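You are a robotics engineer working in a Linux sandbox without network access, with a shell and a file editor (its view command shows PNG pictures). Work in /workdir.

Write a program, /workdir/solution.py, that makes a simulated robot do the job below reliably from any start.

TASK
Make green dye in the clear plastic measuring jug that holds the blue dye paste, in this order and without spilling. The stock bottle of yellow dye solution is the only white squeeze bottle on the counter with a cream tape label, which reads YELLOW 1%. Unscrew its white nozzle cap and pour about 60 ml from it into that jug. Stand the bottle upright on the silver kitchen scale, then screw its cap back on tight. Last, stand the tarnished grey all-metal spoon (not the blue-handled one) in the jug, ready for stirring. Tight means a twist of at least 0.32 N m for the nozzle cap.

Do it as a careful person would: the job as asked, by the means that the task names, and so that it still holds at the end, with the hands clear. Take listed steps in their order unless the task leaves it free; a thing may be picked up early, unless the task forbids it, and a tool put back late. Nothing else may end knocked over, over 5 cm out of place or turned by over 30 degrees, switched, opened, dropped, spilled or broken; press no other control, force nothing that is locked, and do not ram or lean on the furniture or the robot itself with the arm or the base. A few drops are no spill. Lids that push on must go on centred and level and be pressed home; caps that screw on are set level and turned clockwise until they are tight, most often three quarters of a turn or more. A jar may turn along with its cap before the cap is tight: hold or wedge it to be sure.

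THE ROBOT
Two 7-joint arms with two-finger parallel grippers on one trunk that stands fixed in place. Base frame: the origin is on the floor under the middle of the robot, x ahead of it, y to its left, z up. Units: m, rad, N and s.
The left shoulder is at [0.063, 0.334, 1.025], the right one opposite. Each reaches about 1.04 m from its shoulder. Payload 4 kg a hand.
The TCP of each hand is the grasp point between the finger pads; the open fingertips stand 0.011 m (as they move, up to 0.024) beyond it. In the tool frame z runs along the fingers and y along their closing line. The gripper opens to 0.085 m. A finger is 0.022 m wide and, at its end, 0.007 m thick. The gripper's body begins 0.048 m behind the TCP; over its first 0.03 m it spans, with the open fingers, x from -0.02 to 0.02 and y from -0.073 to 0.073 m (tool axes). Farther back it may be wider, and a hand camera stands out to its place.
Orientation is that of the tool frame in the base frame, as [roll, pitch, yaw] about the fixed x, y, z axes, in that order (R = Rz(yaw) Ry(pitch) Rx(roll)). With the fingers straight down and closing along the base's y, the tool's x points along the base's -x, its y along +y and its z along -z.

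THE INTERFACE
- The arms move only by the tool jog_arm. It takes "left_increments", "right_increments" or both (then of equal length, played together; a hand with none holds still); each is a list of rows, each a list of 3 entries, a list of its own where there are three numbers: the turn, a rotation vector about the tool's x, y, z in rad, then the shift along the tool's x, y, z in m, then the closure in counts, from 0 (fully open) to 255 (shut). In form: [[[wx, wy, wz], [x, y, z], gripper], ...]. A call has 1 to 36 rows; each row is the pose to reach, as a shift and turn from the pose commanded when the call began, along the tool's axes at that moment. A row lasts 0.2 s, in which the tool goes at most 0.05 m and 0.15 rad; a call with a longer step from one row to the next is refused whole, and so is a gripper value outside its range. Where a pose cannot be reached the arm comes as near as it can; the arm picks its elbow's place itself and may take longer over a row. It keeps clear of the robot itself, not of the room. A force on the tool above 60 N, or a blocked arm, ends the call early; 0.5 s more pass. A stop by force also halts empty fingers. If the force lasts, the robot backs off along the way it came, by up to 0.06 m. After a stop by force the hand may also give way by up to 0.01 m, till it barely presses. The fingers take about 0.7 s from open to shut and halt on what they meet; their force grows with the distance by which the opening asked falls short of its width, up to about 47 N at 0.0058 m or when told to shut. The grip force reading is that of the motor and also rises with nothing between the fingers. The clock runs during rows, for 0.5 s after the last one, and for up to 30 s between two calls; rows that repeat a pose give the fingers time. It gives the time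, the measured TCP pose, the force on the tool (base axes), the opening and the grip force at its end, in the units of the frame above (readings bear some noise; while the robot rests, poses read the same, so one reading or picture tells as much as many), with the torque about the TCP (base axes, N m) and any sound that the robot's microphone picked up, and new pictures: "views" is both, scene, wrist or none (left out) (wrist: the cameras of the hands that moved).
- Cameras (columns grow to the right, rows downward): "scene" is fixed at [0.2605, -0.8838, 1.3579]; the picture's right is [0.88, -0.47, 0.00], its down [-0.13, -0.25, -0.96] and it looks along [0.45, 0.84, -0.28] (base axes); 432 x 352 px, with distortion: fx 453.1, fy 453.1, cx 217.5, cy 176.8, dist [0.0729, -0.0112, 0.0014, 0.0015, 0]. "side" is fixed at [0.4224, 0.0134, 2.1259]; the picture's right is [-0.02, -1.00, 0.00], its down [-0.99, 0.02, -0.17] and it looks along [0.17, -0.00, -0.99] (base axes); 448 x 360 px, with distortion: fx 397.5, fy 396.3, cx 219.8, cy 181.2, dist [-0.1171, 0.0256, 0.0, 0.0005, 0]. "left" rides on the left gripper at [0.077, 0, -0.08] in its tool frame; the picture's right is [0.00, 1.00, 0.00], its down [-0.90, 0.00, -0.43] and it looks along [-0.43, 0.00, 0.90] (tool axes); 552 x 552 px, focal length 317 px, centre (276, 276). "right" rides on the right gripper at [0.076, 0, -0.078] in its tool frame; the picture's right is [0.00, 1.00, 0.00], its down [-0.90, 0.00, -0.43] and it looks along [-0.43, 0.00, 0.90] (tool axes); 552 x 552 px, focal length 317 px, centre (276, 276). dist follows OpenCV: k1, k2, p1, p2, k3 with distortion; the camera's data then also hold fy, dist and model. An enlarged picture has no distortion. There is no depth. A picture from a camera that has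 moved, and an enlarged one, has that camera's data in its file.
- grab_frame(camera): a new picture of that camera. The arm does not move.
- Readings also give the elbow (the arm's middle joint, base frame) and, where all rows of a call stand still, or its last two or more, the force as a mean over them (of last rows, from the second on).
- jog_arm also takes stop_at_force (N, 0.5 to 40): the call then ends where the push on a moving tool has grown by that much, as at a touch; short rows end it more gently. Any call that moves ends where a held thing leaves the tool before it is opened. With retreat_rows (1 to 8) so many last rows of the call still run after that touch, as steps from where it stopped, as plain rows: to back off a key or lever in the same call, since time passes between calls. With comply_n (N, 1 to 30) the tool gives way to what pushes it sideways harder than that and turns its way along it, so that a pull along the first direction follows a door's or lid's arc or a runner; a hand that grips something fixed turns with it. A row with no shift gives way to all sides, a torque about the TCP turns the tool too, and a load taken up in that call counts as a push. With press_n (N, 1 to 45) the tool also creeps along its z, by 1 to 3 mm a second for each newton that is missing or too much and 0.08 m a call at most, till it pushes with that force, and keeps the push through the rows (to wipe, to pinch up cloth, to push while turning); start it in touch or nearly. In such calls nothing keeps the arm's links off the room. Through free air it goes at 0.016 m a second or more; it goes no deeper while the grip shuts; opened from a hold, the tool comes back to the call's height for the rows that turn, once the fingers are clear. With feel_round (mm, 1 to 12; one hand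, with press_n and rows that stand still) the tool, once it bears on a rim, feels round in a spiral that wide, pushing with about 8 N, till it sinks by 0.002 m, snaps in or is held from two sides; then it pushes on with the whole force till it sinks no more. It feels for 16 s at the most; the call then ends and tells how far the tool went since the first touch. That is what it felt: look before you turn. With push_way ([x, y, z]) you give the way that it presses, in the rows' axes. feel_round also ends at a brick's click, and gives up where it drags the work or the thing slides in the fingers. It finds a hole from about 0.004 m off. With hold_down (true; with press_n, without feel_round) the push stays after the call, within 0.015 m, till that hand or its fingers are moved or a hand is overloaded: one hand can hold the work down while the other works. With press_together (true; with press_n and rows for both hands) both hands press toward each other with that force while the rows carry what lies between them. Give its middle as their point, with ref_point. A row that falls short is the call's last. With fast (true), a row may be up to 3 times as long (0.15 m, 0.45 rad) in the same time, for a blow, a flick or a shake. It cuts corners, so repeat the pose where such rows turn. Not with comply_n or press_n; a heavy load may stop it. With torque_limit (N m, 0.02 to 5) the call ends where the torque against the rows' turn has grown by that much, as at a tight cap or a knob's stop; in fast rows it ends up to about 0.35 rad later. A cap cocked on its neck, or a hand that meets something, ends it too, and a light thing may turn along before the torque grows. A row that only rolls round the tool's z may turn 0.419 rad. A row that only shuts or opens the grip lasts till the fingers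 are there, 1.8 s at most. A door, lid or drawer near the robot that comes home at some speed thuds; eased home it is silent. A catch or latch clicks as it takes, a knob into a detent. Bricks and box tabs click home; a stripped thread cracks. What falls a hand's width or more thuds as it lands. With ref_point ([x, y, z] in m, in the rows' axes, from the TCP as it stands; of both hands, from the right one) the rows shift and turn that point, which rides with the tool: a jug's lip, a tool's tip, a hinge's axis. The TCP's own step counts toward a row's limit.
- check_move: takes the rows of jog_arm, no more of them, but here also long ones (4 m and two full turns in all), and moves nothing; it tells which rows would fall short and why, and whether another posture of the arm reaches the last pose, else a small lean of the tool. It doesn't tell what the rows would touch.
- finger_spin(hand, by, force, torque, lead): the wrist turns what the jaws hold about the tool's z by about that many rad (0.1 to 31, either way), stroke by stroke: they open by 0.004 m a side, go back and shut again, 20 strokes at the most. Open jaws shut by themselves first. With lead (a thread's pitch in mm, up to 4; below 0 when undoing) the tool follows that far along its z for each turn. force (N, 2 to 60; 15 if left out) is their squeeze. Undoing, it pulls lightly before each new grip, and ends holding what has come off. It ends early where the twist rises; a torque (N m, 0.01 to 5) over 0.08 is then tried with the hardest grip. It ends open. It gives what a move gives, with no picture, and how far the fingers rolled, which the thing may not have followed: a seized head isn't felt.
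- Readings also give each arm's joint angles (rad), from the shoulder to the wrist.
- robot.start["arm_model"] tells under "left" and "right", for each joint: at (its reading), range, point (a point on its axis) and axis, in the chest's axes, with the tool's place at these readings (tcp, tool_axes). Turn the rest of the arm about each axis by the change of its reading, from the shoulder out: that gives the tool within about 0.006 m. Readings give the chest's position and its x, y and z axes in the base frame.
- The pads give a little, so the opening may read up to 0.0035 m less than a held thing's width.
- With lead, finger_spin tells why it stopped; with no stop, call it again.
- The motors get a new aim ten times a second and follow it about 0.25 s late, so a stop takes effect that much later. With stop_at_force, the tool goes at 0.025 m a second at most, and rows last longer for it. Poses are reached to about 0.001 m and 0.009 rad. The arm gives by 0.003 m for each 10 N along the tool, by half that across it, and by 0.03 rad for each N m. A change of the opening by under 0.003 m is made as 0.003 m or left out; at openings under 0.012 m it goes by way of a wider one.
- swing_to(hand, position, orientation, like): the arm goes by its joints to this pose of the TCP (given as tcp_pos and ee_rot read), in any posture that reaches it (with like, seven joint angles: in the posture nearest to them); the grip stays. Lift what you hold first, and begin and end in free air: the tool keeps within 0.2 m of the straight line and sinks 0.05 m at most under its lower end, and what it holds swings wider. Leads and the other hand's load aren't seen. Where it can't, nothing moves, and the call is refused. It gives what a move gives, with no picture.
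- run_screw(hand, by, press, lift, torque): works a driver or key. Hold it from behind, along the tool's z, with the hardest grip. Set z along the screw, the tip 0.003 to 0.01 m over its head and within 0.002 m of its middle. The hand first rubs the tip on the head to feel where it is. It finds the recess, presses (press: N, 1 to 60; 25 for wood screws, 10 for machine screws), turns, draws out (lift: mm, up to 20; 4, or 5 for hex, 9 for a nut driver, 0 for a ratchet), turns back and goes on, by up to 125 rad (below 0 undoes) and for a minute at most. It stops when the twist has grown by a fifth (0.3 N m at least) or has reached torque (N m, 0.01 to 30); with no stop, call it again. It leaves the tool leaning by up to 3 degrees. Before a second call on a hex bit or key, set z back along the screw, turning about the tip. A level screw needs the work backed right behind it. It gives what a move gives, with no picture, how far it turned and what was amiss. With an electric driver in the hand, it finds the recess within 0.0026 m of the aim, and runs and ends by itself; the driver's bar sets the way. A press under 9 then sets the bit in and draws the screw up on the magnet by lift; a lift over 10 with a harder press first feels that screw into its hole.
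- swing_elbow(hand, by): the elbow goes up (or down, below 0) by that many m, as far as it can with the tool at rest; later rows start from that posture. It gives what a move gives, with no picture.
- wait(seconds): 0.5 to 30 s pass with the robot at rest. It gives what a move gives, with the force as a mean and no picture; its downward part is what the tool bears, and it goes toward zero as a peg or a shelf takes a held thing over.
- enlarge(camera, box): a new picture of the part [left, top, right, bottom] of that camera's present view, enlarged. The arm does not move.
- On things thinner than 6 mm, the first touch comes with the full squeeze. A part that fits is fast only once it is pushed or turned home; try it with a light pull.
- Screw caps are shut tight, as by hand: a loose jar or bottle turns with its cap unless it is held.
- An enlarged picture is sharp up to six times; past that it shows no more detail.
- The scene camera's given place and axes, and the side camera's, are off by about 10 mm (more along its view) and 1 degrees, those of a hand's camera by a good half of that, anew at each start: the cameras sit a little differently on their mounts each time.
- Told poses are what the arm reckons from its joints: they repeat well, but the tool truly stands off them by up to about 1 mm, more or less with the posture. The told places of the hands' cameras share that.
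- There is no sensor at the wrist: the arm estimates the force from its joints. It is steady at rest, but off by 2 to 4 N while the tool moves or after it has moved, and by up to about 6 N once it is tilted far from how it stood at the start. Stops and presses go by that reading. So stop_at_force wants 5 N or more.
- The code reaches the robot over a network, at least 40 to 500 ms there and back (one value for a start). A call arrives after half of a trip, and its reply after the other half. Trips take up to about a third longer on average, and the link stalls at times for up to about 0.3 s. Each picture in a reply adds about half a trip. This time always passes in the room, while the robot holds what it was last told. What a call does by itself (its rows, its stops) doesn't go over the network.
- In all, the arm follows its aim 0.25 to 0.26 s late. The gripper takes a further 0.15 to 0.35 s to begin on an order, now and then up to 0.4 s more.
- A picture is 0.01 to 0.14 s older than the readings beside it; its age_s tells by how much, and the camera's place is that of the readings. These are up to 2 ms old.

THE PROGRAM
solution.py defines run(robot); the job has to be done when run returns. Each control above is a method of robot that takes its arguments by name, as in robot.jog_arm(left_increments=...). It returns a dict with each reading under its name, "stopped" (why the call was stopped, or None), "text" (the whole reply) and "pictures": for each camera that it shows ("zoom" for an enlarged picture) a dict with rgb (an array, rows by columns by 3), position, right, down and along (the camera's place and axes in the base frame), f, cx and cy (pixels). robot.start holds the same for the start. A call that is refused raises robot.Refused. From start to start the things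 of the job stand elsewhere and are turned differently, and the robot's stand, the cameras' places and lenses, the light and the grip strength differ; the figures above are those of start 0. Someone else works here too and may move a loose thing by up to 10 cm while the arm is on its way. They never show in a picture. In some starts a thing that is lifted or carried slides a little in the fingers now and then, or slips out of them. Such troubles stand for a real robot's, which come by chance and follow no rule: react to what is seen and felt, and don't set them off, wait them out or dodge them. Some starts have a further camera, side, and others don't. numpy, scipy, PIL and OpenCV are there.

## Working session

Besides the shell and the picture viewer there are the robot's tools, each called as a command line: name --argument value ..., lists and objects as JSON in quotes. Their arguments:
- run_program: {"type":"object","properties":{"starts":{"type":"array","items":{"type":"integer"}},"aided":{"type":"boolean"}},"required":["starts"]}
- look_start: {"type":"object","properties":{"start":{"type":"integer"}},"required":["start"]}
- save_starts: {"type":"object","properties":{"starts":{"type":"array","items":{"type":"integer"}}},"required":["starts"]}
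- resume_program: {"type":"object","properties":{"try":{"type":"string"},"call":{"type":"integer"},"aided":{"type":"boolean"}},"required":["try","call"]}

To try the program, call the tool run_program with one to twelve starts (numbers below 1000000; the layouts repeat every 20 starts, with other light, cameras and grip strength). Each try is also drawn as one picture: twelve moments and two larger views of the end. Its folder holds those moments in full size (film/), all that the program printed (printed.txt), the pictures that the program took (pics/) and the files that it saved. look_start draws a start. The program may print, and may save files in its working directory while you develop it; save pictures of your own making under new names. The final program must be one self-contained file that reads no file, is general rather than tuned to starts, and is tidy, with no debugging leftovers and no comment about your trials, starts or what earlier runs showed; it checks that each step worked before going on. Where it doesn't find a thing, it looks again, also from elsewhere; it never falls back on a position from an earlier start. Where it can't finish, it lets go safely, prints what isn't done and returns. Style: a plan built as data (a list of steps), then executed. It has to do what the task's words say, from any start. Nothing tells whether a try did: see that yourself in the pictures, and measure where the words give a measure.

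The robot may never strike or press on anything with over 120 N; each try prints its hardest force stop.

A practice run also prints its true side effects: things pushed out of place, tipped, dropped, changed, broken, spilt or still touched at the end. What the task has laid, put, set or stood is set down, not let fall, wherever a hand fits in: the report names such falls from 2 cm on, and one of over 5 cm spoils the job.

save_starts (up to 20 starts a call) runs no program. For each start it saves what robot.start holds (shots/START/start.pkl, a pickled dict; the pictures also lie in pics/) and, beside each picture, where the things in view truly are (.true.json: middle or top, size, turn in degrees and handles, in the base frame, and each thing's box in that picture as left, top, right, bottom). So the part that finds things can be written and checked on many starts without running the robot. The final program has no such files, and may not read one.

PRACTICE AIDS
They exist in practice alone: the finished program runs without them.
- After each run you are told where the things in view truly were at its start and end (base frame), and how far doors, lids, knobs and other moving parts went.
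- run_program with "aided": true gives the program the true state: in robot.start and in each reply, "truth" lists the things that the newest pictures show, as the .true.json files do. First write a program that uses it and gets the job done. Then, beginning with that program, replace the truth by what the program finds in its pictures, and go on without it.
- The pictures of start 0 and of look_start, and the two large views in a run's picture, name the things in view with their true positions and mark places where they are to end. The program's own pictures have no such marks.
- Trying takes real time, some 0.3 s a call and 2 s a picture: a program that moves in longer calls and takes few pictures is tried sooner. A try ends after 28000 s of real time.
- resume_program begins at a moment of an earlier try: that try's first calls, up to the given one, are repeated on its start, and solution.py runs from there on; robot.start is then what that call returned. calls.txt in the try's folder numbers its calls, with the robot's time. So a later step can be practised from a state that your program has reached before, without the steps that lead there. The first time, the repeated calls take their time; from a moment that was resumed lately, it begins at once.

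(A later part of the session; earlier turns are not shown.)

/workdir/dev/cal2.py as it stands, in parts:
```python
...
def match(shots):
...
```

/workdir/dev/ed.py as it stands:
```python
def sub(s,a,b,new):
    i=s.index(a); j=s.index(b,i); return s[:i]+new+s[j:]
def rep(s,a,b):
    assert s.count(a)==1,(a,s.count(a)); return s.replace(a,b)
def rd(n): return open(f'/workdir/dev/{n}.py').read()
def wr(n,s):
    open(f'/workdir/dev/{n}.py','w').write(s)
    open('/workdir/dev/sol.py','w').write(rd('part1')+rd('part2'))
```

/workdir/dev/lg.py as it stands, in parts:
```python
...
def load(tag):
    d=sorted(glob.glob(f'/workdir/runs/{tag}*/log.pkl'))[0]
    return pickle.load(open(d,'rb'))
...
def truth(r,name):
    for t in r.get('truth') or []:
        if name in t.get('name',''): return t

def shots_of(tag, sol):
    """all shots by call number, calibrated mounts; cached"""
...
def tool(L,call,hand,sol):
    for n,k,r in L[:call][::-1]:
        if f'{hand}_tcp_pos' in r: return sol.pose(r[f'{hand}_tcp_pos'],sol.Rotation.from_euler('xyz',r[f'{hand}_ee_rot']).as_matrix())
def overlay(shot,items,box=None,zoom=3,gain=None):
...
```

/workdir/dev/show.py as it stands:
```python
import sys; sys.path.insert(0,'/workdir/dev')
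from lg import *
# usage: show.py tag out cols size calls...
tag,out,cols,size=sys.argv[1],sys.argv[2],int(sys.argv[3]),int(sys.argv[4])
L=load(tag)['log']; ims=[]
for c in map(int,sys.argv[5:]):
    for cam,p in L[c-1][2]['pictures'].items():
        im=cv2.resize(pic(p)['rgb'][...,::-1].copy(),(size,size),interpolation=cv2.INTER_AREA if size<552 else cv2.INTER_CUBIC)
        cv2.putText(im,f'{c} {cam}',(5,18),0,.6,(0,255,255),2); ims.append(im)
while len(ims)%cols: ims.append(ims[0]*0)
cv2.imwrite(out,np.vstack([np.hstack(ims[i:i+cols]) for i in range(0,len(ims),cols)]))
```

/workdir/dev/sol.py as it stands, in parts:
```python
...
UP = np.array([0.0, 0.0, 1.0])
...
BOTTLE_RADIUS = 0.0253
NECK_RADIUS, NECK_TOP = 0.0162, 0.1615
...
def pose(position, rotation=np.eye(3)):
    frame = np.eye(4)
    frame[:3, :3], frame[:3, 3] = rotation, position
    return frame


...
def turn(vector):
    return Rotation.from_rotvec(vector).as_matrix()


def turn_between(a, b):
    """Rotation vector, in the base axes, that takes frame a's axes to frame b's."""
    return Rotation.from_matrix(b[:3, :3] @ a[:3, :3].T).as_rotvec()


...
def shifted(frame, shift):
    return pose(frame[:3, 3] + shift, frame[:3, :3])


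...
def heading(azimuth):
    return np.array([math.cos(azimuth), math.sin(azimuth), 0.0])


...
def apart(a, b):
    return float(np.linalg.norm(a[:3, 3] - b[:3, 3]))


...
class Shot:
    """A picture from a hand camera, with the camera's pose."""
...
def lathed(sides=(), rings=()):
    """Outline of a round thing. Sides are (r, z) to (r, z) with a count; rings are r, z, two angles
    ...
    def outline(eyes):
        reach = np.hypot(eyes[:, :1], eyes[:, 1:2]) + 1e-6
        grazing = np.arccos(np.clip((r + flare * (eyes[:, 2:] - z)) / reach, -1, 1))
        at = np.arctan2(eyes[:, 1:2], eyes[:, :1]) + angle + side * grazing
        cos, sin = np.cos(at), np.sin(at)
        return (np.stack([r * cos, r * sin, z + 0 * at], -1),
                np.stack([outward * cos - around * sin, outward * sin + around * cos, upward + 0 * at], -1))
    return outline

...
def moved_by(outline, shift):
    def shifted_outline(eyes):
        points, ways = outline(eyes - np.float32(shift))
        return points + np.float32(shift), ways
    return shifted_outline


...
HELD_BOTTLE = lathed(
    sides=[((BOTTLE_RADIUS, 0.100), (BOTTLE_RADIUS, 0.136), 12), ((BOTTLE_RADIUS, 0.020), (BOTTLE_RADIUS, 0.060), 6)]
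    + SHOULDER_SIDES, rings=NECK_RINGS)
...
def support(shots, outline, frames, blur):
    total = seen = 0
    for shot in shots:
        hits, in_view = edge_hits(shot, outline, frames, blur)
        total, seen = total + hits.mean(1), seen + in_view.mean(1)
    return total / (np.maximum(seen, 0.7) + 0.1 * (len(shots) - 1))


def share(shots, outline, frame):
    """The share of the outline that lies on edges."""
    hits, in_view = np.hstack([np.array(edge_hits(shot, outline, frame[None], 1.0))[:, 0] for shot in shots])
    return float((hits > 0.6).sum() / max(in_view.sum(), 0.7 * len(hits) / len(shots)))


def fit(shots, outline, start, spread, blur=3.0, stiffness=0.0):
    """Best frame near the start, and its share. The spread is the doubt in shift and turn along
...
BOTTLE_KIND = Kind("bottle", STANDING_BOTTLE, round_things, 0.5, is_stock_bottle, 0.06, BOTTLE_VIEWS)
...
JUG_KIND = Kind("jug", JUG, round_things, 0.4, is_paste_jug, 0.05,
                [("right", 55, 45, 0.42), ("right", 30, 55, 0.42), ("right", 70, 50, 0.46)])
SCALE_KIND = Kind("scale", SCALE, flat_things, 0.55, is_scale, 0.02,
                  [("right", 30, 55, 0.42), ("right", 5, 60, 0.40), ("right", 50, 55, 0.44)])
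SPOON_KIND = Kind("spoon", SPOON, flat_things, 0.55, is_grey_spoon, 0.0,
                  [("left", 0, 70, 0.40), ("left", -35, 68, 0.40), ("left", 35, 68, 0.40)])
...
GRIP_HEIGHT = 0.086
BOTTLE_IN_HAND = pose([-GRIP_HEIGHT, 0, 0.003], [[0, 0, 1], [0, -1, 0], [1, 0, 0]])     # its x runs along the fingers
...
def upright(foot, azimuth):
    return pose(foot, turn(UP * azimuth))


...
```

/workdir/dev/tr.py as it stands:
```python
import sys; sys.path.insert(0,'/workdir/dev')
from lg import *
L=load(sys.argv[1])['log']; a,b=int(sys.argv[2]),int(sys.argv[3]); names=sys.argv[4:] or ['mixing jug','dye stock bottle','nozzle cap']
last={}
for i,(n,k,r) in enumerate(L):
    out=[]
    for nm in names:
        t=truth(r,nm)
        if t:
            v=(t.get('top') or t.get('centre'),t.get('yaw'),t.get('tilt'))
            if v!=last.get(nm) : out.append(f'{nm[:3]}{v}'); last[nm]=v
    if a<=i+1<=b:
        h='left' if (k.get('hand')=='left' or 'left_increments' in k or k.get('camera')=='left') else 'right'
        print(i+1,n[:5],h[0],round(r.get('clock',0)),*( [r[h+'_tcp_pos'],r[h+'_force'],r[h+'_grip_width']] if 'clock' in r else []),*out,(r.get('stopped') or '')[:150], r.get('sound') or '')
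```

```bash
cd /workdir/runs; sed -n '/pick up the grey/,$p' 017_start14/lines.txt | cut -c1-150; echo; sed -n '/pour 60/,$p' 017_start17/lines.txt | cut -c1-170; echo;  sed -n '/take hold/,/stand the bottle/p' 017_start21/lines.txt | cut -c1-150; cd ../dev; python tr.py 017_start17 76 102 'dye stock' | cut -c1-200
```

```text
139   354 == pick up the grey spoon
142   366  spoon near [0.5941 0.4769] 0.63
144   368  spoon near [0.5942 0.4765] 0.54
148   376  spoon at [0.5938 0.4771] 95
151   384  spoon near [0.5942 0.4769] 0.63
153   386  spoon near [0.5945 0.4758] 0.53
157   394  spoon at [0.594  0.4774] 95
160   402  spoon near [0.5942 0.4771] 0.65
162   405  spoon near [0.5943 0.4765] 0.54
166   413  spoon at [0.5936 0.4771] 95
169   421  spoon near [0.5939 0.4768] 0.63
171   424  spoon near [0.5941 0.4761] 0.52
175   432  spoon at [0.5938 0.4771] 95
175   432 == stopped: the spoon could not be picked up
179   440 == not done: pick up the grey spoon; stand the spoon in the jug; take the hands clear
rss 718 MB cpu 22

 58   160 == pour 60 ml into the jug
 61   166  held bottle [-1.5 -1.  -0.4] [ 0.2 -0.2  0. ] 0.78 0.89
 63   170  held bottle [-1.4 -1.4 -0.5] [ 0.3 -0.6  0. ] 0.82 0.83
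 65   172  jug near [ 0.5993 -0.02  ] 0.66
 68   176  held bottle [-1.9 -0.9 -0.3] [ 0.2 -0.5  0. ] 0.78 0.75
 68   176  level [(151.0, 0.067)] noise 0.0011
 70   181  held bottle [-1.2 -1.4  0.1] [ 0.1 -0.7  0. ] 0.89 0.83
 71   181  jug near [ 0.5991 -0.0202] 0.69
 73   190  tilt 86.65 reached 86.67
 76   199  held bottle [-2.3 -0.8 -0.1] [ 0.3 -1.1  0. ] 0.72 0.72
 76   199  level [(89.0, 0.051), (130.5, 0.037)] noise 0.0016
 76   199  full 151.0 now 89.0 poured 62.0 lag 2.23
 76   199 == stand the bottle on the scale
 78   201  scale near [ 0.6973 -0.3497] 0.84
 78   201  approach -40.0 merit 0.030
 80   202  held bottle [-2.2 -0.9 -0.4] [ 0.2 -1.   0. ] 0.72 0.72
 82   208  held bottle [-5.3 -0.1  3.1] [-0.8 -2.2 -0. ] 0.42 0.36
 83   208  held bottle [ -4.7  -1.1 -20.7] [-0.5 -7.1  0. ] 0.60 0.50
 84   208  scale near [ 0.6972 -0.3496] 0.68
 86   210  held bottle [ -4.2  -1.  -20.9] [-0.8 -7.2 -0.1] 0.62 0.56
 88   212  held bottle [ -4.   -1.3 -20.1] [-0.9 -7.2 -0.1] 0.62 0.56
 92   218  stands [ 0.6912 -0.3499  0.9198] lean 1.1 0.29
 92   218 == stopped: the bottle does not stand upright on the scale
 94   222  right swing refused
 95   224  right missed by 0.0099 0.014
 96   225  right missed by 0.0044 0.008
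 98   228  right missed by 0.0941 0.065
 99   229  right missed by 0.0943 0.065
100   230  right missed by 0.0944 0.065
100   230 == while letting go: the right hand cannot reach [ 0.67 -0.35  0.96]
101   231  left stopped: stopped in row 1 (left hand): the arm was blocked (hand on the other arm); the commanded pose is now the measured one
101   231 == while letting go: stopped in row 1 (left hand): the arm was blocked (hand on the other arm); the commanded pose is now the measured one
101   231 == not done: stand the bottle on the scale; screw its cap on tight; let go of the bottle; peek; pick up the grey spoon; stand the spoon in the jug; take the han
rss 721 MB cpu 16

 20    60 == take hold of the stock bottle
 20    60  approach 12.5 merit 0.024
 24    90  bottle near [ 0.7713 -0.1104] 0.68
 26    92  bottle near [ 0.7705 -0.1107] 0.76
 29    96  held bottle [-1.1 -0.6 -1.4] [ 0.2 -0.5 -0. ] 0.71 0.64
 29    96 == unscrew its cap
 32   105  cap from above [-0.   1.2  0. ] 0.77
 71   177  held cap [ 0.2  0.2 -1.2] [-0.4  1.6  0. ] 0.91
 72   179  pull lifts the left hand by -0.1
 73   182 == pour 60 ml into the jug
 76   188  held bottle [-0.9 -0.9 -1.5] [ 0.  -0.3  0. ] 0.75 0.69
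 78   193  held bottle [-0.2 -0.2 -1.4] [ 0.  -0.5  0. ] 0.75 0.69
 80   195  jug near [0.6497 0.0298] 0.70
 83   200  held bottle [-0.5 -0.6 -1.5] [ 0.1 -0.5  0. ] 0.71 0.61
 83   200  level [(151.5, 0.043)] noise 0.0010
 85   204  held bottle [-0.9 -0.3 -0.6] [ 0.  -0.3  0. ] 0.83 0.72
 86   204  jug near [0.65   0.0298] 0.68
 88   214  tilt 86.60 reached 86.73
 91   223  held bottle [-0.5 -0.7 -1.7] [ 0.1 -0.4  0. ] 0.68 0.64
 91   223  level [(89.0, 0.047)] noise 0.0011
 91   223  full 151.5 now 89.0 poured 62.5 lag 2.30
 91   223 == stand the bottle on the scale
76 grab_ l 0  
77 swing r 201 [0.4949, -0.4673, 1.1534] [0.3, 1.4, 1.0] 0.0381  
78 grab_ r 0  
79 jog_a l 202 [0.5873, 0.0822, 1.1368] [3.9, 1.7, -0.8] 0.0492 dye([0.588, 0.083, 1.132], 43.0, 0)  
80 grab_ l 0  
81 jog_a l 208 [0.6899, -0.3481, 1.1363] [3.5, 3.3, -0.5] 0.0489 dye([0.688, -0.346, 1.123], 5.0, 4)  
82 grab_ l 0  
83 grab_ l 0  
84 grab_ r 0  
85 jog_a l 210 [0.6934, -0.352, 1.0405] [4.6, 3.3, -1.0] 0.0489 dye([0.69, -0.349, 1.027], 5.0, 2)  
86 grab_ l 0  
87 jog_a l 212 [0.6925, -0.3512, 1.0269] [4.4, 2.9, 0.1] 0.0489 dye([0.689, -0.348, 1.014], 5.0, 2)  
88 grab_ l 0  
89 jog_a l 214 [0.6926, -0.3513, 1.0236] [4.5, 1.9, -0.3] 0.0489 dye([0.69, -0.348, 1.01], 5.0, 2)  
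90 jog_a l 216 [0.6926, -0.3513, 1.0238] [4.4, 1.8, 0.3] 0.072 dye([0.681, -0.341, 0.999], 5.0, 0)  
91 wait r 218 [0.4957, -0.4654, 1.1532] [0.0, -0.1, 1.2] 0.0381  
92 grab_ l 0  
93 jog_a l 219 [0.6926, -0.3513, 1.0236] [4.3, 2.0, 0.3] 0.0852  
94 jog_a l 222 [0.6241, -0.2933, 1.1607] [5.2, 1.4, -0.8] 0.0852  
95 jog_a r 224 [0.5652, -0.3587, 1.132] [-11.6, -14.3, 2.2] 0.0381  
96 jog_a r 225 [0.5677, -0.3538, 1.131] [-13.5, -18.3, 4.4] 0.0381  
97 jog_a r 226 [0.5687, -0.3518, 1.1302] [-14.3, -22.4, 5.2] 0.0381  
98 jog_a r 228 [0.6034, -0.3466, 1.0226] [-38.7, -23.4, 12.0] 0.0372  
99 jog_a r 229 [0.6032, -0.3467, 1.0227] [-38.7, -23.4, 12.1] 0.0372  
100 jog_a r 230 [0.6032, -0.3467, 1.0228] [-38.8, -23.4, 12.2] 0.0372  
101 jog_a l 231 [0.6733, -0.2642, 1.0543] [4.7, 3.1, 0.2] 0.0849 stopped in row 1 (left hand): the arm was blocked (hand on the other arm); the commanded pose is now the measured one 
```

```bash
cd /workdir/dev && cat > /tmp/v.py <<'E'
import sys; sys.path.insert(0,'/workdir/dev')
from lg import *
import sol
from sol import *
L,m,G=shots_of('017_start17',sol); grip=pose(UP*GRIP_HEIGHT); ims=[]
def ch(t,p): return BOTTLE_IN_HAND@grip@pose(np.array(t)/1000,turn([0,radians(p),0]))@np.linalg.inv(grip)
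for c,items in ((80,[([-2.2,-.9,-.4],-1)]),(83,[([-4.7,-1.1,-20.7],-7.1)]),(83,[([-2.2,-.9,-8.7],-5)])):
    sh=Shot(G[c][1],'left',m['left'],False); T=tool(L,c,'left',sol)
    ims.append(overlay(sh,[(HELD_BOTTLE,T@ch(*i)) for i in items],(126,0,426,552),1.6))
ims.append(overlay(sh,[],(126,0,426,552),1.6))
cv2.imwrite('/workdir/m.png',np.hstack(ims))
E
python /tmp/v.py
```

```text
(no output)
```

View /workdir/m.png

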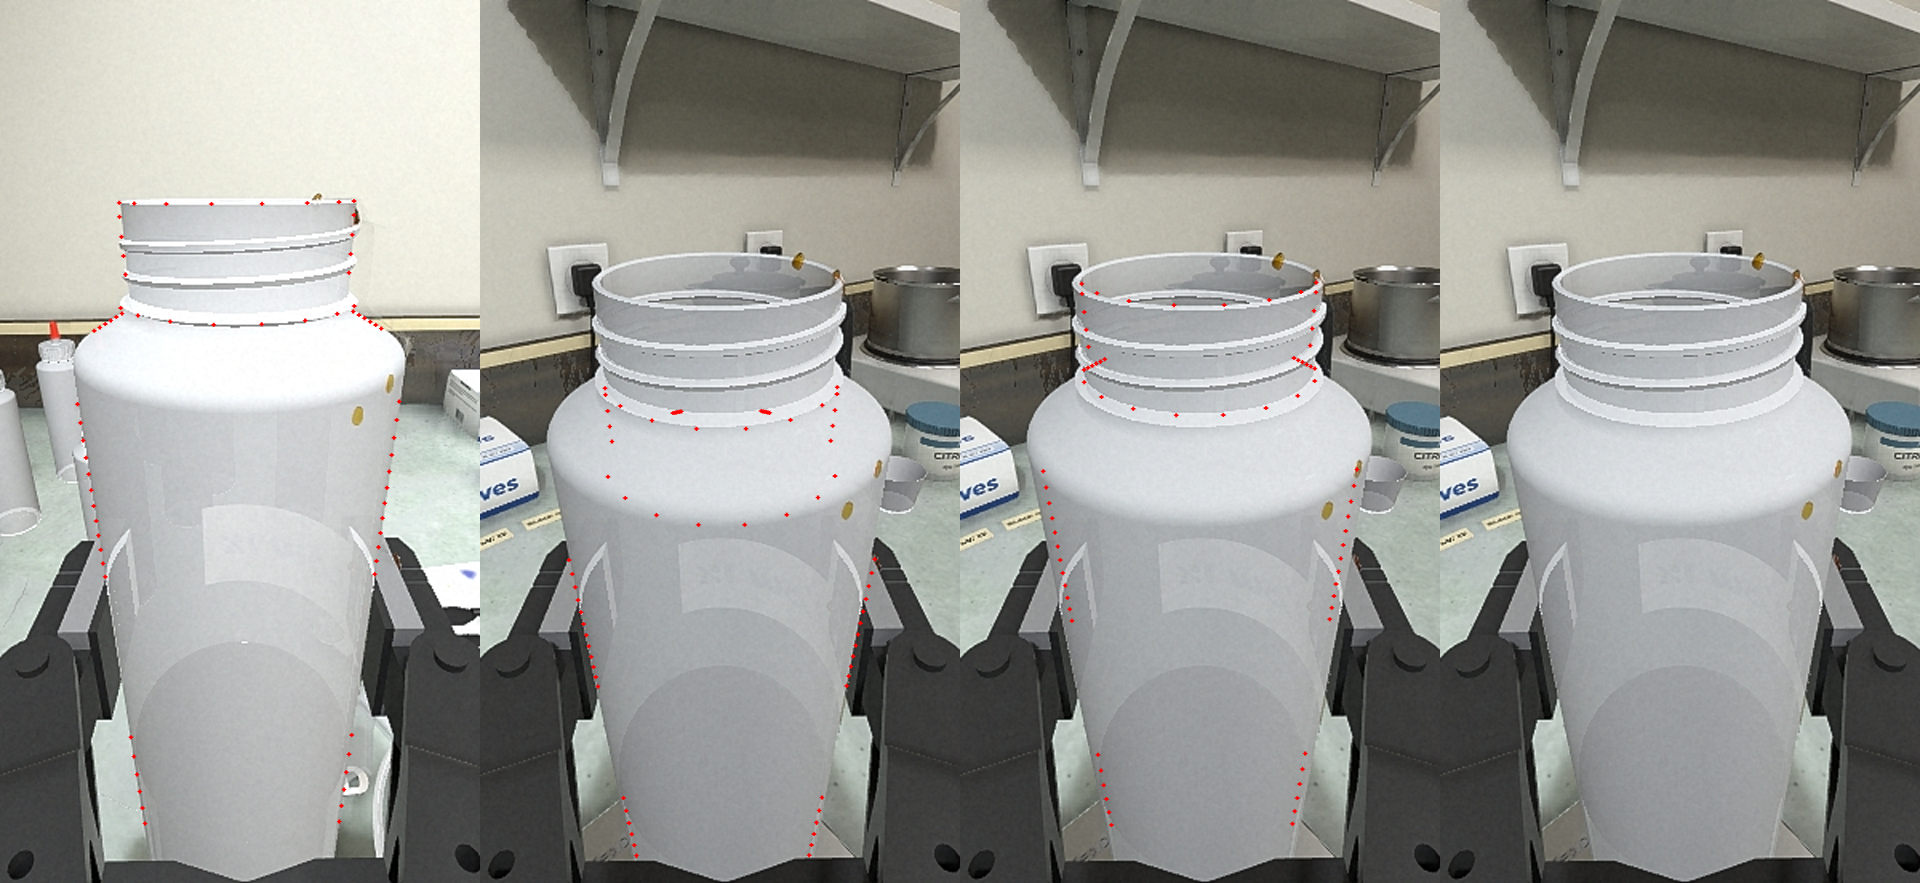

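```bash
cd /workdir/dev && python - <<'E'
from ed import *
s=rd('part1')
s=rep(s,'''        grazing = np.arccos(np.clip((r + flare * (eyes[:, 2:] - z)) / reach, -1, 1))
        at = np.arctan2(eyes[:, 1:2], eyes[:, :1]) + angle + side * grazing
        cos, sin = np.cos(at), np.sin(at)
        return (np.stack([r * cos, r * sin, z + 0 * at], -1),
                np.stack([outward * cos - around * sin, outward * sin + around * cos, upward + 0 * at], -1))
''','''        grazing = (r + flare * (eyes[:, 2:] - z)) / reach
        at = np.arctan2(eyes[:, 1:2], eyes[:, :1]) + angle + side * np.arccos(np.clip(grazing, -1, 1))
        cos, sin = np.cos(at), np.sin(at)
        ways = np.stack([outward * cos - around * sin, outward * sin + around * cos, upward + 0 * at], -1)
        shows = (side == 0) | (abs(grazing) < 0.8)      # a cone seen from above has no sides
        return np.stack([r * cos, r * sin, z + 0 * at], -1), ways * shows[..., None]
''')
wr('part1',s)
E
cat > /tmp/hb2.py <<'E'
import sys; sys.path.insert(0,'/workdir/dev')
from lg import *
import sol,re,os
from sol import *
grip=pose(UP*GRIP_HEIGHT)
R=BOTTLE_RADIUS
O=lathed([((R,.100),(R,.137),12),((R,.02),(R,.06),5),((R,.1385),(.0240,.1423),3),((.0240,.1423),(.0180,.1458),4),((NECK_RADIUS,.151),(NECK_RADIUS,.161),4)],
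  [(NECK_RADIUS,NECK_TOP,-75,75,10),(NECK_RADIUS,NECK_TOP,105,255,10),(0.0177,0.1484,-75,75,8)])
M=moved_by(O,-grip[:3,3])
def one(tag):
    L,m,G=shots_of(tag,sol); out=[]
    for l in load(tag)['lines']:
        if 'held bottle' in l:
            c=int(l.split()[0]); sh=Shot(G[c][1],'left',m['left'],False); T=tool(L,c,'left',sol); N=T@BOTTLE_IN_HAND@grip
            F=[fit([sh],M,N@pose(-UP*d,turn([0,-p,0])),[.002,.001,.003,.008,.04,0],5.0,.003) for d,p in ((0,0),(.007,.07),(.014,.14),(.021,.07),(.014,0))]
            F.sort(key=lambda f:-f[1]); b=F[0]; o=[f for f in F if apart(f[0],b[0])>.004]
            ch=np.linalg.inv(N)@b[0]
            tz=[truth(r,'dye stock') for n,k,r in L[:c] if truth(r,'dye stock')][-1]
            true=(tz['centre'][2]-(T@BOTTLE_IN_HAND@pose(UP*.0808))[2,3])*1000 if abs(T[2,0])>.98 else np.nan
            out.append(f"{c}:{ch[2,3]*1000:.1f}({true:.0f}) {np.degrees(turn_between(np.eye(4),ch))[1]:.0f}d {b[1]:.2f}"+(f"/{o[0][1]:.2f}" if o else ''))
    return tag+' '+' | '.join(out)
from multiprocessing import Pool
tags=[os.path.basename(d) for d in sorted(glob.glob('/workdir/runs/017_*'))]+['016_start7','016_start8','016_start10','016_start11']
print(*Pool(4).map(one,tags),sep='\n')
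E
sed -i "s#d=sorted(glob.glob(f'/workdir/runs/{tag}\*/log.pkl'))\[0\]#d=f'/workdir/runs/{tag}/log.pkl'#" lg.py; nproc; time OMP_NUM_THREADS=1 python /tmp/hb2.py
```

```text
2
017_start12 29:0.7(0) -1d 0.64/0.58 | 61:0.7(0) -1d 0.70/0.49 | 63:-0.3(-0) -2d 0.79/0.55 | 68:-0.2(-1) -2d 0.81/0.54 | 70:-0.3(nan) -2d 0.82/0.62 | 76:-0.1(-1) -2d 0.81/0.55 | 80:-0.7(-1) -2d 0.79/0.55 | 82:-0.3(-1) -2d 0.69/0.49 | 85:-0.7(-1) -2d 0.75/0.54 | 87:0.3(-0) -2d 0.73/0.55 | 94:0.3(0) -1d 0.74/0.61
017_start13 29:-0.7(-0) -1d 0.70/0.48 | 61:-0.9(-0) -1d 0.79/0.52 | 63:-0.9(0) -1d 0.82/0.55 | 68:-0.7(0) -1d 0.80/0.54 | 70:0.3(nan) -1d 0.90/0.48 | 76:-1.1(-0) -1d 0.80/0.54 | 80:-1.0(0) -1d 0.81/0.56 | 82:-1.0(-0) -1d 0.80/0.55 | 85:-1.2(-1) -1d 0.83/0.52 | 87:-0.7(0) -1d 0.80/0.56 | 94:-0.4(0) -1d 0.75/0.55
017_start14 29:-0.9(0) 0d 0.68/0.49 | 61:-1.2(-0) -0d 0.77/0.57 | 63:-1.0(0) 0d 0.74/0.56 | 68:-1.0(0) -0d 0.76/0.56 | 70:-1.1(nan) 0d 0.83/0.58 | 76:-1.0(-0) -0d 0.69/0.54 | 80:-1.5(-0) 0d 0.69/0.51 | 82:0.8(1) -0d 0.74/0.57 | 85:-0.6(0) -1d 0.76/0.54 | 87:-0.4(-0) -0d 0.80/0.62 | 94:-0.2(0) -0d 0.82/0.57
017_start15 29:-11.9(-1) 0d 0.49/0.44 | 61:-9.2(-0) 2d 0.50/0.46 | 63:0.4(0) -1d 0.85/0.56 | 68:0.3(-0) -1d 0.86/0.61 | 70:1.6(nan) -1d 0.73/0.46 | 76:0.6(-0) -1d 0.76/0.60 | 80:0.7(-0) -1d 0.79/0.61 | 82:0.4(-0) -1d 0.69/0.58 | 85:0.6(0) -1d 0.79/0.57 | 87:0.5(0) -1d 0.76/0.60 | 94:0.3(-0) -1d 0.82/0.60
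017_start16 29:0.8(0) -0d 0.70/0.51 | 61:-5.6(-6) -2d 0.75/0.54 | 63:-5.1(-6) -2d 0.74/0.51 | 68:-5.7(-6) -1d 0.74/0.55 | 70:-5.4(nan) -2d 0.81/0.57 | 76:-5.5(-6) -2d 0.70/0.52 | 80:-5.1(-6) -2d 0.75/0.52 | 82:-4.7(-5) -2d 0.67/0.52 | 85:-4.9(-6) -2d 0.75/0.54 | 87:-5.2(-5) -2d 0.81/0.57 | 94:0.5(0) -0d 0.76/0.62
017_start17 29:0.0(0) -0d 0.80/0.54 | 61:-0.4(-0) -0d 0.74/0.48 | 63:-0.7(0) -0d 0.75/0.55 | 68:-0.4(1) 0d 0.74/0.55 | 70:0.1(nan) -1d 0.85/0.50 | 76:-0.1(1) -1d 0.74/0.52 | 80:-0.7(0) -0d 0.71/0.49 | 82:-8.4(-8) -5d 0.64/0.46 | 83:-8.3(-8) -5d 0.64/0.52 | 86:-9.1(-8) -5d 0.74/0.52 | 88:-8.3(-7) -5d 0.74/0.54
017_start18 29:1.7(0) 1d 0.71/0.50 | 61:-0.5(-0) -0d 0.71/0.55 | 63:-0.7(-0) 0d 0.73/0.51 | 68:-0.7(-0) 0d 0.75/0.52 | 70:0.9(nan) 0d 0.86/0.58 | 76:-0.3(0) 0d 0.73/0.50 | 80:-0.8(0) 0d 0.68/0.54 | 82:-0.6(-0) -0d 0.74/0.54 | 85:0.1(0) -0d 0.79/0.54 | 87:-0.1(-0) -0d 0.80/0.58 | 94:-0.2(0) -0d 0.81/0.54
017_start20 29:-0.0(-0) -1d 0.82/0.56 | 61:-0.0(-0) -1d 0.81/0.54 | 63:-0.5(-0) -1d 0.81/0.55 | 68:-0.3(-1) -1d 0.76/0.54 | 70:0.7(nan) -1d 0.87/0.61 | 76:-0.3(-0) -1d 0.76/0.56 | 80:-0.6(-1) -1d 0.79/0.52 | 82:0.4(-0) -1d 0.71/0.54 | 85:-0.2(-0) -1d 0.77/0.57 | 87:0.1(-1) -1d 0.80/0.58 | 94:0.9(1) -1d 0.71/0.55
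017_start21 29:-1.4(-1) -0d 0.71/0.52 | 76:-1.6(-1) 0d 0.80/0.55 | 78:-1.7(-0) -0d 0.76/0.55 | 83:-1.8(-0) -0d 0.77/0.55 | 85:-0.5(nan) -0d 0.85/0.60 | 91:-1.7(-1) -0d 0.76/0.61 | 95:-1.7(-0) -0d 0.74/0.56 | 97:-1.0(-0) -1d 0.77/0.56 | 100:-1.2(-1) -1d 0.79/0.58 | 102:-0.7(-0) -1d 0.80/0.56 | 109:-0.3(1) -1d 0.76/0.54
017_start22 29:1.2(-1) -0d 0.75/0.52 | 61:-1.3(-0) -0d 0.73/0.46 | 63:-1.4(-1) 0d 0.77/0.60 | 68:-1.3(-1) 0d 0.73/0.57 | 70:0.3(nan) -0d 0.86/0.57 | 76:-0.9(-1) -1d 0.71/0.55 | 80:-0.9(-0) -1d 0.76/0.54 | 82:-1.2(-1) -1d 0.67/0.51 | 85:-0.4(0) -1d 0.74/0.57 | 87:-0.7(0) -1d 0.74/0.56 | 94:-1.3(-0) -0d 0.77/0.60
017_start5 29:0.5(0) -0d 0.75/0.48 | 61:0.2(-0) -0d 0.80/0.55 | 63:0.4(0) 0d 0.76/0.54 | 68:0.1(-1) 0d 0.77/0.57 | 70:-0.0(nan) 0d 0.80/0.55 | 76:0.4(0) -0d 0.75/0.55 | 80:0.3(-1) 0d 0.75/0.55 | 82:-0.1(-1) -1d 0.67/0.56 | 85:0.5(-0) -1d 0.73/0.48 | 87:0.1(-0) -1d 0.69/0.45 | 94:0.4(0) -0d 0.73/0.52
017_start6 29:-0.2(-0) -1d 0.68/0.51 | 61:-0.3(-1) -1d 0.80/0.54 | 63:0.1(-1) -1d 0.82/0.55 | 68:-0.4(-0) -1d 0.80/0.54 | 70:0.6(nan) -0d 0.76/0.50 | 76:-2.4(-2) -0d 0.68/0.54 | 80:-1.8(-2) -1d 0.67/0.59 | 82:-1.8(-2) -1d 0.67/0.52 | 85:-1.9(-2) -1d 0.73/0.55 | 87:-2.3(-2) -1d 0.73/0.54 | 94:0.6(0) -1d 0.68/0.46
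016_start7 29:-0.1(0) -1d 0.74/0.52 | 65:-0.3(0) -0d 0.80/0.55 | 67:-0.5(nan) -0d 0.85/0.55 | 73:-0.2(1) -0d 0.75/0.57 | 75:-0.3(0) -0d 0.76/0.57 | 80:-4.4(-4) -3d 0.64/0.44 | 82:-4.4(-4) -3d 0.67/0.49 | 90:0.1(1) -0d 0.76/0.52
016_start8 29:2.4(-0) 0d 0.67/0.49 | 65:0.2(-1) -0d 0.80/0.51 | 67:0.3(nan) -0d 0.77/0.58 | 73:-0.0(-1) -0d 0.74/0.50 | 78:0.0(-1) -0d 0.68/0.52 | 80:0.2(-0) -1d 0.71/0.62 | 88:1.9(1) -1d 0.74/0.57
016_start10 29:2.8(0) -0d 0.74/0.51 | 65:0.6(1) -0d 0.74/0.60 | 67:1.5(nan) -0d 0.87/0.58 | 73:0.5(0) -1d 0.74/0.55 | 78:0.2(-1) -2d 0.71/0.52 | 80:0.1(-1) -2d 0.74/0.50 | 88:1.0(0) -1d 0.73/0.57
016_start11 29:-0.0(0) -1d 0.73/0.38 | 65:-0.9(-0) 0d 0.79/0.54 | 67:1.2(nan) -1d 0.82/0.56 | 73:-0.9(-0) 0d 0.75/0.52 | 78:-0.0(-0) -0d 0.79/0.55 | 80:-0.8(-1) -1d 0.77/0.57 | 88:0.4(0) -1d 0.81/0.54
real	0m28.057s
user	0m52.126s
sys	0m2.086s
```

```bash
cd /workdir/dev && cat > /tmp/hb3.py <<'E'
import sys; sys.path.insert(0,'/workdir/dev')
from lg import *
import sol,re,os
from sol import *
grip=pose(UP*GRIP_HEIGHT)
R=BOTTLE_RADIUS
TS=[((R,.1385),(.0240,.1423),3),((.0240,.1423),(.0180,.1458),4),((NECK_RADIUS,.151),(NECK_RADIUS,.161),4)]
TR=[(NECK_RADIUS,NECK_TOP,-75,75,10),(NECK_RADIUS,NECK_TOP,105,255,10),(0.0177,0.1484,-75,75,8)]
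O=lathed([((R,.100),(R,.137),12),((R,.02),(R,.06),5)]+TS,TR)
parts={'top':lathed(TS,TR),'far':lathed(rings=TR[1:2]),'sh':lathed(TS[:2]),'neck':lathed(TS[2:],TR[1:2]),'body':lathed([((R,.115),(R,.138),12)])}
M=moved_by(O,-grip[:3,3])
def one(tag):
    L,m,G=shots_of(tag,sol); out=[]
    for l in load(tag)['lines']:
        if 'held bottle' in l:
            c=int(l.split()[0]); sh=Shot(G[c][1],'left',m['left'],False); T=tool(L,c,'left',sol); N=T@BOTTLE_IN_HAND@grip
            F=[fit([sh],M,N,[0.0015, 0.001, 0.002, 0.008, 0.02, 0],4.0,.003)]+[fit([sh],M,N@pose(-UP*d,turn([0,-d*8,0])),[.002,.001,.003,.008,.04,0],5.0,.003) for d in (-.028,-.021,-.014,-.007,0,.007,.014,.021)]
            F.sort(key=lambda f:-f[1]); b=F[0]
            for f in F:
                out.append([apart(f[0],b[0])*1000,f[1],support([sh],M,f[0][None],1.0)[0]]+[share([sh],o,f[0]@np.linalg.inv(grip)) for o in parts.values()]+[f is b])
    return out
from multiprocessing import Pool
tags=[os.path.basename(d) for d in sorted(glob.glob('/workdir/runs/017_*'))]+['016_start7','016_start8','016_start10','016_start11']
A=np.vstack(Pool(2).map(one,tags)); np.save('/tmp/A.npy',A)
print(['d','share','support',*parts])
print('true',np.percentile(A[A[:,-1]>0],[0,2,10,50],axis=0)); print('false',np.percentile(A[A[:,0]>5],[50,90,98,100],axis=0))
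E
time OMP_NUM_THREADS=1 python /tmp/hb3.py
```

```text
['d', 'share', 'support', 'top', 'far', 'sh', 'neck', 'body']
true [[0.     0.619  0.9357 0.48   0.     0.0714 0.1667 0.5    1.    ]
 [0.     0.6429 1.0118 0.564  0.     0.2143 0.2333 0.5833 1.    ]
 [0.     0.6786 1.0948 0.66   0.5    0.3571 0.5    0.7083 1.    ]
 [0.     0.7619 1.22   0.74   0.9    0.6429 0.7222 0.875  1.    ]]
false [[13.9459  0.4167  0.6913  0.2571  0.4     0.0714  0.2222  0.5417  0.    ]
 [26.677   0.5595  0.9366  0.38    0.8     0.2143  0.5     0.8333  0.    ]
 [32.6719  0.5952  0.9928  0.4592  0.9     0.4286  0.5556  0.9167  0.    ]
 [40.8884  0.619   1.0778  0.52    1.      0.6429  0.6667  1.      0.    ]]
real	0m39.636s
user	1m16.412s
sys	0m1.083s
```

```bash
cd /workdir/dev && python show.py 017_start14 /workdir/m.png 3 552 142 144 147; grep -h "spoon near" ../runs/01[67]*/lines.txt | awk '{printf "%s ", $NF}'; echo; grep -h "held spoon\|spoon stands" ../runs/017*/lines.txt | cut -c10-120; grep -h "missed\|refused\|label" ../runs/017*/lines.txt | cut -c10-100 | sort | uniq -c
```

```text
0.73 0.86 0.86 0.81 0.83 0.70 0.89 0.84 0.81 0.81 0.85 0.74 0.80 0.80 0.73 0.74 0.63 0.54 0.63 0.53 0.65 0.54 0.63 0.52 0.68 0.62 0.80 0.80 0.95 0.88 0.88 0.80 0.89 0.81 0.77 0.63 0.95 0.89 0.85 0.75 
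  held spoon [-3.9  0.3 -1.8] [1.4 2.5 0.5] 0.72 0.72 width 0.016
  held spoon [-3.3  0.6 -4.2] [-4.1  1.6  0. ] 0.70 0.70 width 0.016
  held spoon [-4.5  0.3 -5.1] [-1.3  0.3  0.4] 0.63 0.64 width 0.016
  spoon stands [0.592 0.015 0.904] [-0.14  0.62 -0.77] 0.67
  held spoon [ 0.2  1.7 -2. ] [ 1.4 -0.2  0. ] 0.77 0.73 width 0.0168
  held spoon [-1.   1.5 -4.6] [-0.  -1.4  0.1] 0.77 0.77 width 0.0168
  held spoon [-1.4  1.1 -4.5] [ 0.2 -1.5  0.2] 0.65 0.65 width 0.0168
  spoon stands [0.59  0.014 0.905] [-0.16  0.61 -0.77] 0.73
  held spoon [-9.7  0.9 -2.3] [3.  3.6 0.4] 0.80 0.80 width 0.0153
  held spoon [-10.    0.6  -6. ] [-0.   1.6  0.2] 0.70 0.70 width 0.0153
  held spoon [-10.5   0.6  -5.8] [0.  1.4 0.1] 0.65 0.65 width 0.0153
  spoon stands [0.593 0.015 0.904] [-0.15  0.62 -0.77] 0.72
  held spoon [-2.8  0.  -2.1] [1.6 0.9 0. ] 0.69 0.69 width 0.016
  held spoon [-1.6  0.  -5.1] [ 0.  -0.8 -0.2] 0.67 0.67 width 0.016
  held spoon [-2.3 -0.3 -4.9] [-0.7 -0.8 -0.1] 0.66 0.66 width 0.016
  spoon stands [0.642 0.015 0.905] [-0.15  0.63 -0.76] 0.69
  held spoon [-9.9  0.5 -1.7] [3.2 3.6 0.3] 0.72 0.76 width 0.0152
  held spoon [-8.3  0.2 -4.9] [-0.6  2.3  0. ] 0.72 0.72 width 0.0152
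  held spoon [-12.3  -0.   -5. ] [ 0.2  2.2 -0.1] 0.61 0.61 width 0.0149
  spoon stands [0.592 0.014 0.906] [-0.16  0.62 -0.77] 0.67
  held spoon [-0.9  0.2 -3.2] [ 0.8 -0.3  0.6] 0.74 0.73 width 0.0164
  held spoon [-0.4 -0.1 -3.2] [-5.9  0.1 -0.2] 0.76 0.76 width 0.0164
  held spoon [-1.  -0.3 -2.7] [-6.  -0.1 -0.1] 0.64 0.63 width 0.0164
  spoon stands [0.642 0.014 0.905] [-0.16  0.62 -0.77] 0.67
  held spoon [-3.   0.2 -1.6] [1.3 0.5 0.4] 0.66 0.67 width 0.0168
  held spoon [-1.5  0.7 -3.4] [-3.2 -0.1 -0. ] 0.69 0.69 width 0.0168
  held spoon [-1.3  0.8 -3.4] [-2.3 -0.1  0. ] 0.57 0.58 width 0.0168
  spoon stands [0.642 0.063 0.905] [-0.16  0.62 -0.77] 0.69
  held spoon [ 0.8  0.5 -0.4] [ 1.1  0.3 -0.2] 0.76 0.76 width 0.0169
  held spoon [ 0.4  0.1 -2. ] [-5.2 -0.2 -0.9] 0.75 0.75 width 0.0169
  held spoon [ 2.  -0.4 -2.8] [-4.5 -0.6 -0.6] 0.62 0.62 width 0.0169
  spoon stands [ 0.64  -0.036  0.904] [-0.16  0.62 -0.77] 0.65
  held spoon [-7.8  1.7 -2.8] [2.8 4.1 0.6] 0.65 0.75 width 0.016
  held spoon [-11.1   1.   -4.8] [0.7 3.4 0.1] 0.69 0.68 width 0.0153
  held spoon [-11.3   1.3  -4.4] [0.8 3.5 0.1] 0.58 0.57 width 0.0153
  spoon stands [0.642 0.013 0.904] [-0.14  0.62 -0.77] 0.70
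  held spoon [-0.6  1.2 -2.1] [2.4 0.3 0.4] 0.74 0.74 width 0.0168
  held spoon [-0.2  1.1 -3.4] [-4.3  0.4 -0.1] 0.72 0.71 width 0.0168
  held spoon [-3.3  0.7 -5.1] [-0.7 -1.8  0.2] 0.66 0.65 width 0.0168
  spoon stands [0.591 0.063 0.905] [-0.16  0.62 -0.77] 0.70
      1   right missed by 0.0044 0.008
      1   right missed by 0.0099 0.014
      1   right missed by 0.0941 0.065
      1   right missed by 0.0943 0.065
      1   right missed by 0.0944 0.065
      1   right swing refused
```

View /workdir/m.png

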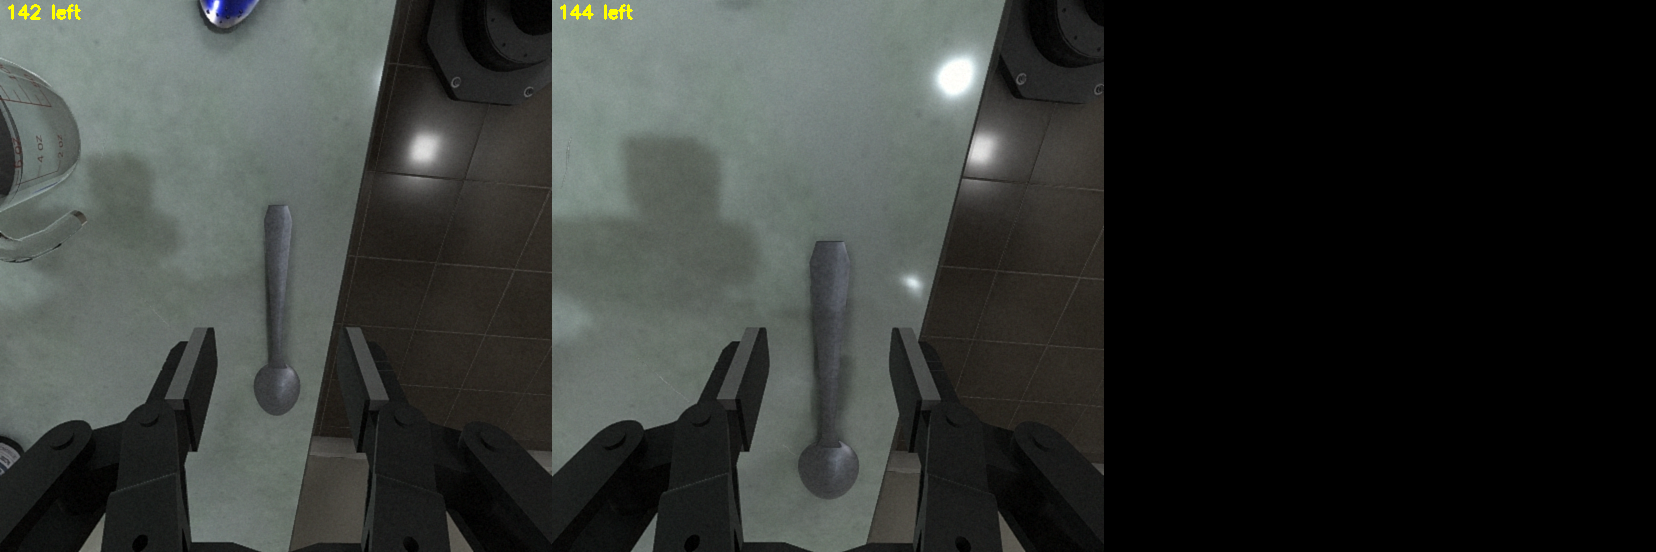

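```bash
cd /workdir/dev && cat > /tmp/near.py <<'E'
import sys; sys.path.insert(0,'/workdir/dev')
from lg import *
import sol,re,os
from sol import *
sol.report=lambda t:None
K={'bottle':BOTTLE_KIND,'jug':JUG_KIND,'scale':SCALE_KIND,'spoon':SPOON_KIND}
def one(tag):
    L,m,G=shots_of(tag,sol); out=[]; yaw={}; rng=np.random.default_rng(1); lines=load(tag)['lines']
    for l in lines:
        q=re.match(r'\s*(\d+)\s+\d+\s+(\w+) (at|near) \[(.*)\] (\S+)',l)
        if not q: continue
        c,name,w=int(q[1]),q[2],q[3]; xy=np.array(q[4].split(),float); k=K[name]
        if w=='at':
            yaw[name]=radians(float(q[5]))
            if c<=20: 
                shots=[Shot(p,h,m[h]) for cc,(h,p) in G.items() if cc<=20]
                out.append((name+' survey',0,fit(shots,k.outline,upright([*xy,.9],yaw[name]),[.001,.001,0,0,0,.01],2.0)[1]))
            continue
        sh=Shot(G[c][1],G[c][0],m[G[c][0]],name!='spoon'); F=upright([*xy,.918 if name=='bottle' and c>100 else .9],yaw[name])
        out.append((name,0,float(q[5])))
        for i in range(6):
            d=rng.uniform(.008,.06); S=shifted(F@pose([0,0,0],turn(UP*rng.uniform(-.2,.2))),heading(rng.uniform(0,7))*d)
            f,p=fit([sh],k.outline,S,[.003,.003,0,0,0,.04*(k.search is flat_things)],4.0)
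            if apart(f,F)>.005: out.append((name,1,p))
    return out
from multiprocessing import Pool
tags=[os.path.basename(d) for d in sorted(glob.glob('/workdir/runs/017_*'))]
A=sum(Pool(2).map(one,tags),[])
for n in sorted({a[0] for a in A}):
    t=[a[2] for a in A if a[0]==n and not a[1]]; f=[a[2] for a in A if a[0]==n and a[1]]
    print(n,'true',np.percentile(t,[0,10,50]),'false',f and np.percentile(f,[50,90,98,100]))
E
time OMP_NUM_THREADS=1 python /tmp/near.py; grep -h "cap gap\|turned\|held up\|miss \|neck \|held cap\|cap from\|stands \[" ../runs/017_start{5,12,13,14}/lines.txt | cut -c10-90
```

```text
bottle true [0.65  0.662 0.76 ] false [0.2535 0.3589 0.4246 0.5102]
bottle survey true [0.7468 0.7796 0.8002] false []
jug true [0.66 0.66 0.69] false [0.2    0.3111 0.36   0.4   ]
jug survey true [0.6864 0.695  0.7323] false []
scale true [0.68  0.71  0.785] false [0.3016 0.4921 0.5    0.5238]
scale survey true [0.7138 0.7351 0.7732] false []
spoon true [0.52 0.54 0.76] false [0.2099 0.3086 0.3827 0.4321]
spoon survey true [0.7916 0.8173 0.8794] false []
  cap from above [1.  0.5 0. ] 0.69
  held cap [ 0.6 -0.2 -0.4] [-1.7  0.2 -0. ] 0.95
  stands [ 0.7402 -0.35    0.9186] lean 0.4 0.71
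  held cap [-0.9  0.   1.6] [ 1.1 -0.4  0. ] 0.92
  neck [ 0.9 -0.  -0. ] 0.90
  miss [-0.2  0.2 -0. ] held up [-0.1 -0.3  3. ]
  cap gap 4.8 0.86
  held up [-0.4 -0.7  2.8]
  turned 96 twist 0.03 slack 0.04
  turned 192 twist 0.11 slack -0.11
  turned 288 twist -0.12 slack 0.03
  turned 385 twist -0.02 slack -0.16
  turned 447 twist -0.10 slack -0.16
  cap gap 0.6 0.84
  spoon stands [0.642 0.013 0.904] [-0.14  0.62 -0.77] 0.70
  cap from above [2.  0.9 0. ] 0.75
  held cap [1.2 0.3 1.3] [-1.1  0.4 -0. ] 0.92
  stands [ 0.6898 -0.3497  0.9183] lean 0.4 0.86
  held cap [-3.  -0.1  1.9] [ 0.9 -1.  -0. ] 0.88
  neck [ 1.3 -1.6  0. ] 0.98
  miss [ 0.2 -0.2  0. ] held up [ 0.4 -0.3  1.8]
  cap gap 5.0 1.03
  held up [-0.2 -0.3  1.7]
  turned 97 twist 0.16 slack -0.14
  turned 193 twist 0.09 slack -0.01
  turned 289 twist -0.10 slack 0.11
  turned 385 twist -0.24 slack 0.05
  turned 449 twist 0.20 slack -0.17
  cap gap 0.6 1.00
  spoon stands [0.592 0.015 0.904] [-0.14  0.62 -0.77] 0.67
  cap from above [0.8 2.3 0. ] 0.66
  held cap [ 0.5  0.5 -0.7] [-1.1  1.2 -0. ] 0.94
  stands [ 0.6897 -0.3504  0.9174] lean 0.6 0.88
  held cap [ 0.3  0.1 -0.1] [ 0.4 -0.3  0. ] 0.97
  neck [0.6 0.2 0. ] 0.90
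  miss [ 0.2 -0.2 -0. ] held up [-0.5  0.2  3.6]
  cap gap 4.8 1.00
  held up [0.2 0.2 3.4]
  turned 94 twist -0.04 slack -0.01
  turned 189 twist -0.07 slack -0.14
  turned 285 twist 0.09 slack -0.24
  turned 380 twist 0.11 slack -0.12
  turned 447 twist -0.13 slack -0.08
  cap gap 0.4 0.99
  spoon stands [0.59  0.014 0.905] [-0.16  0.61 -0.77] 0.73
  cap from above [-1.2 -0.2  0. ] 0.58
  held cap [-1.4 -1.  -0.7] [-1.5  0.7  0. ] 0.89
  stands [ 0.6884 -0.3512  0.9175] lean 0.3 0.82
  held cap [1.2 0.6 0.3] [ 0.7 -0.2  0. ] 0.91
  neck [-0.2 -1.2  0. ] 0.82
  miss [ 0.1  0.1 -0. ] held up [-0.3 -0.   3.1]
  cap gap 4.8 0.92
  held up [-0.1 -0.   3.1]
  turned 95 twist 0.26 slack -0.18
  turned 190 twist -0.06 slack 0.14
  turned 286 twist 0.16 slack -0.06
  turned 382 twist 0.06 slack -0.01
  turned 436 twist 0.13 slack -0.13
  turned 444 twist 0.04 slack -0.26
  cap gap -0.4 0.54
real	0m26.910s
user	0m50.050s
sys	0m1.465s
```

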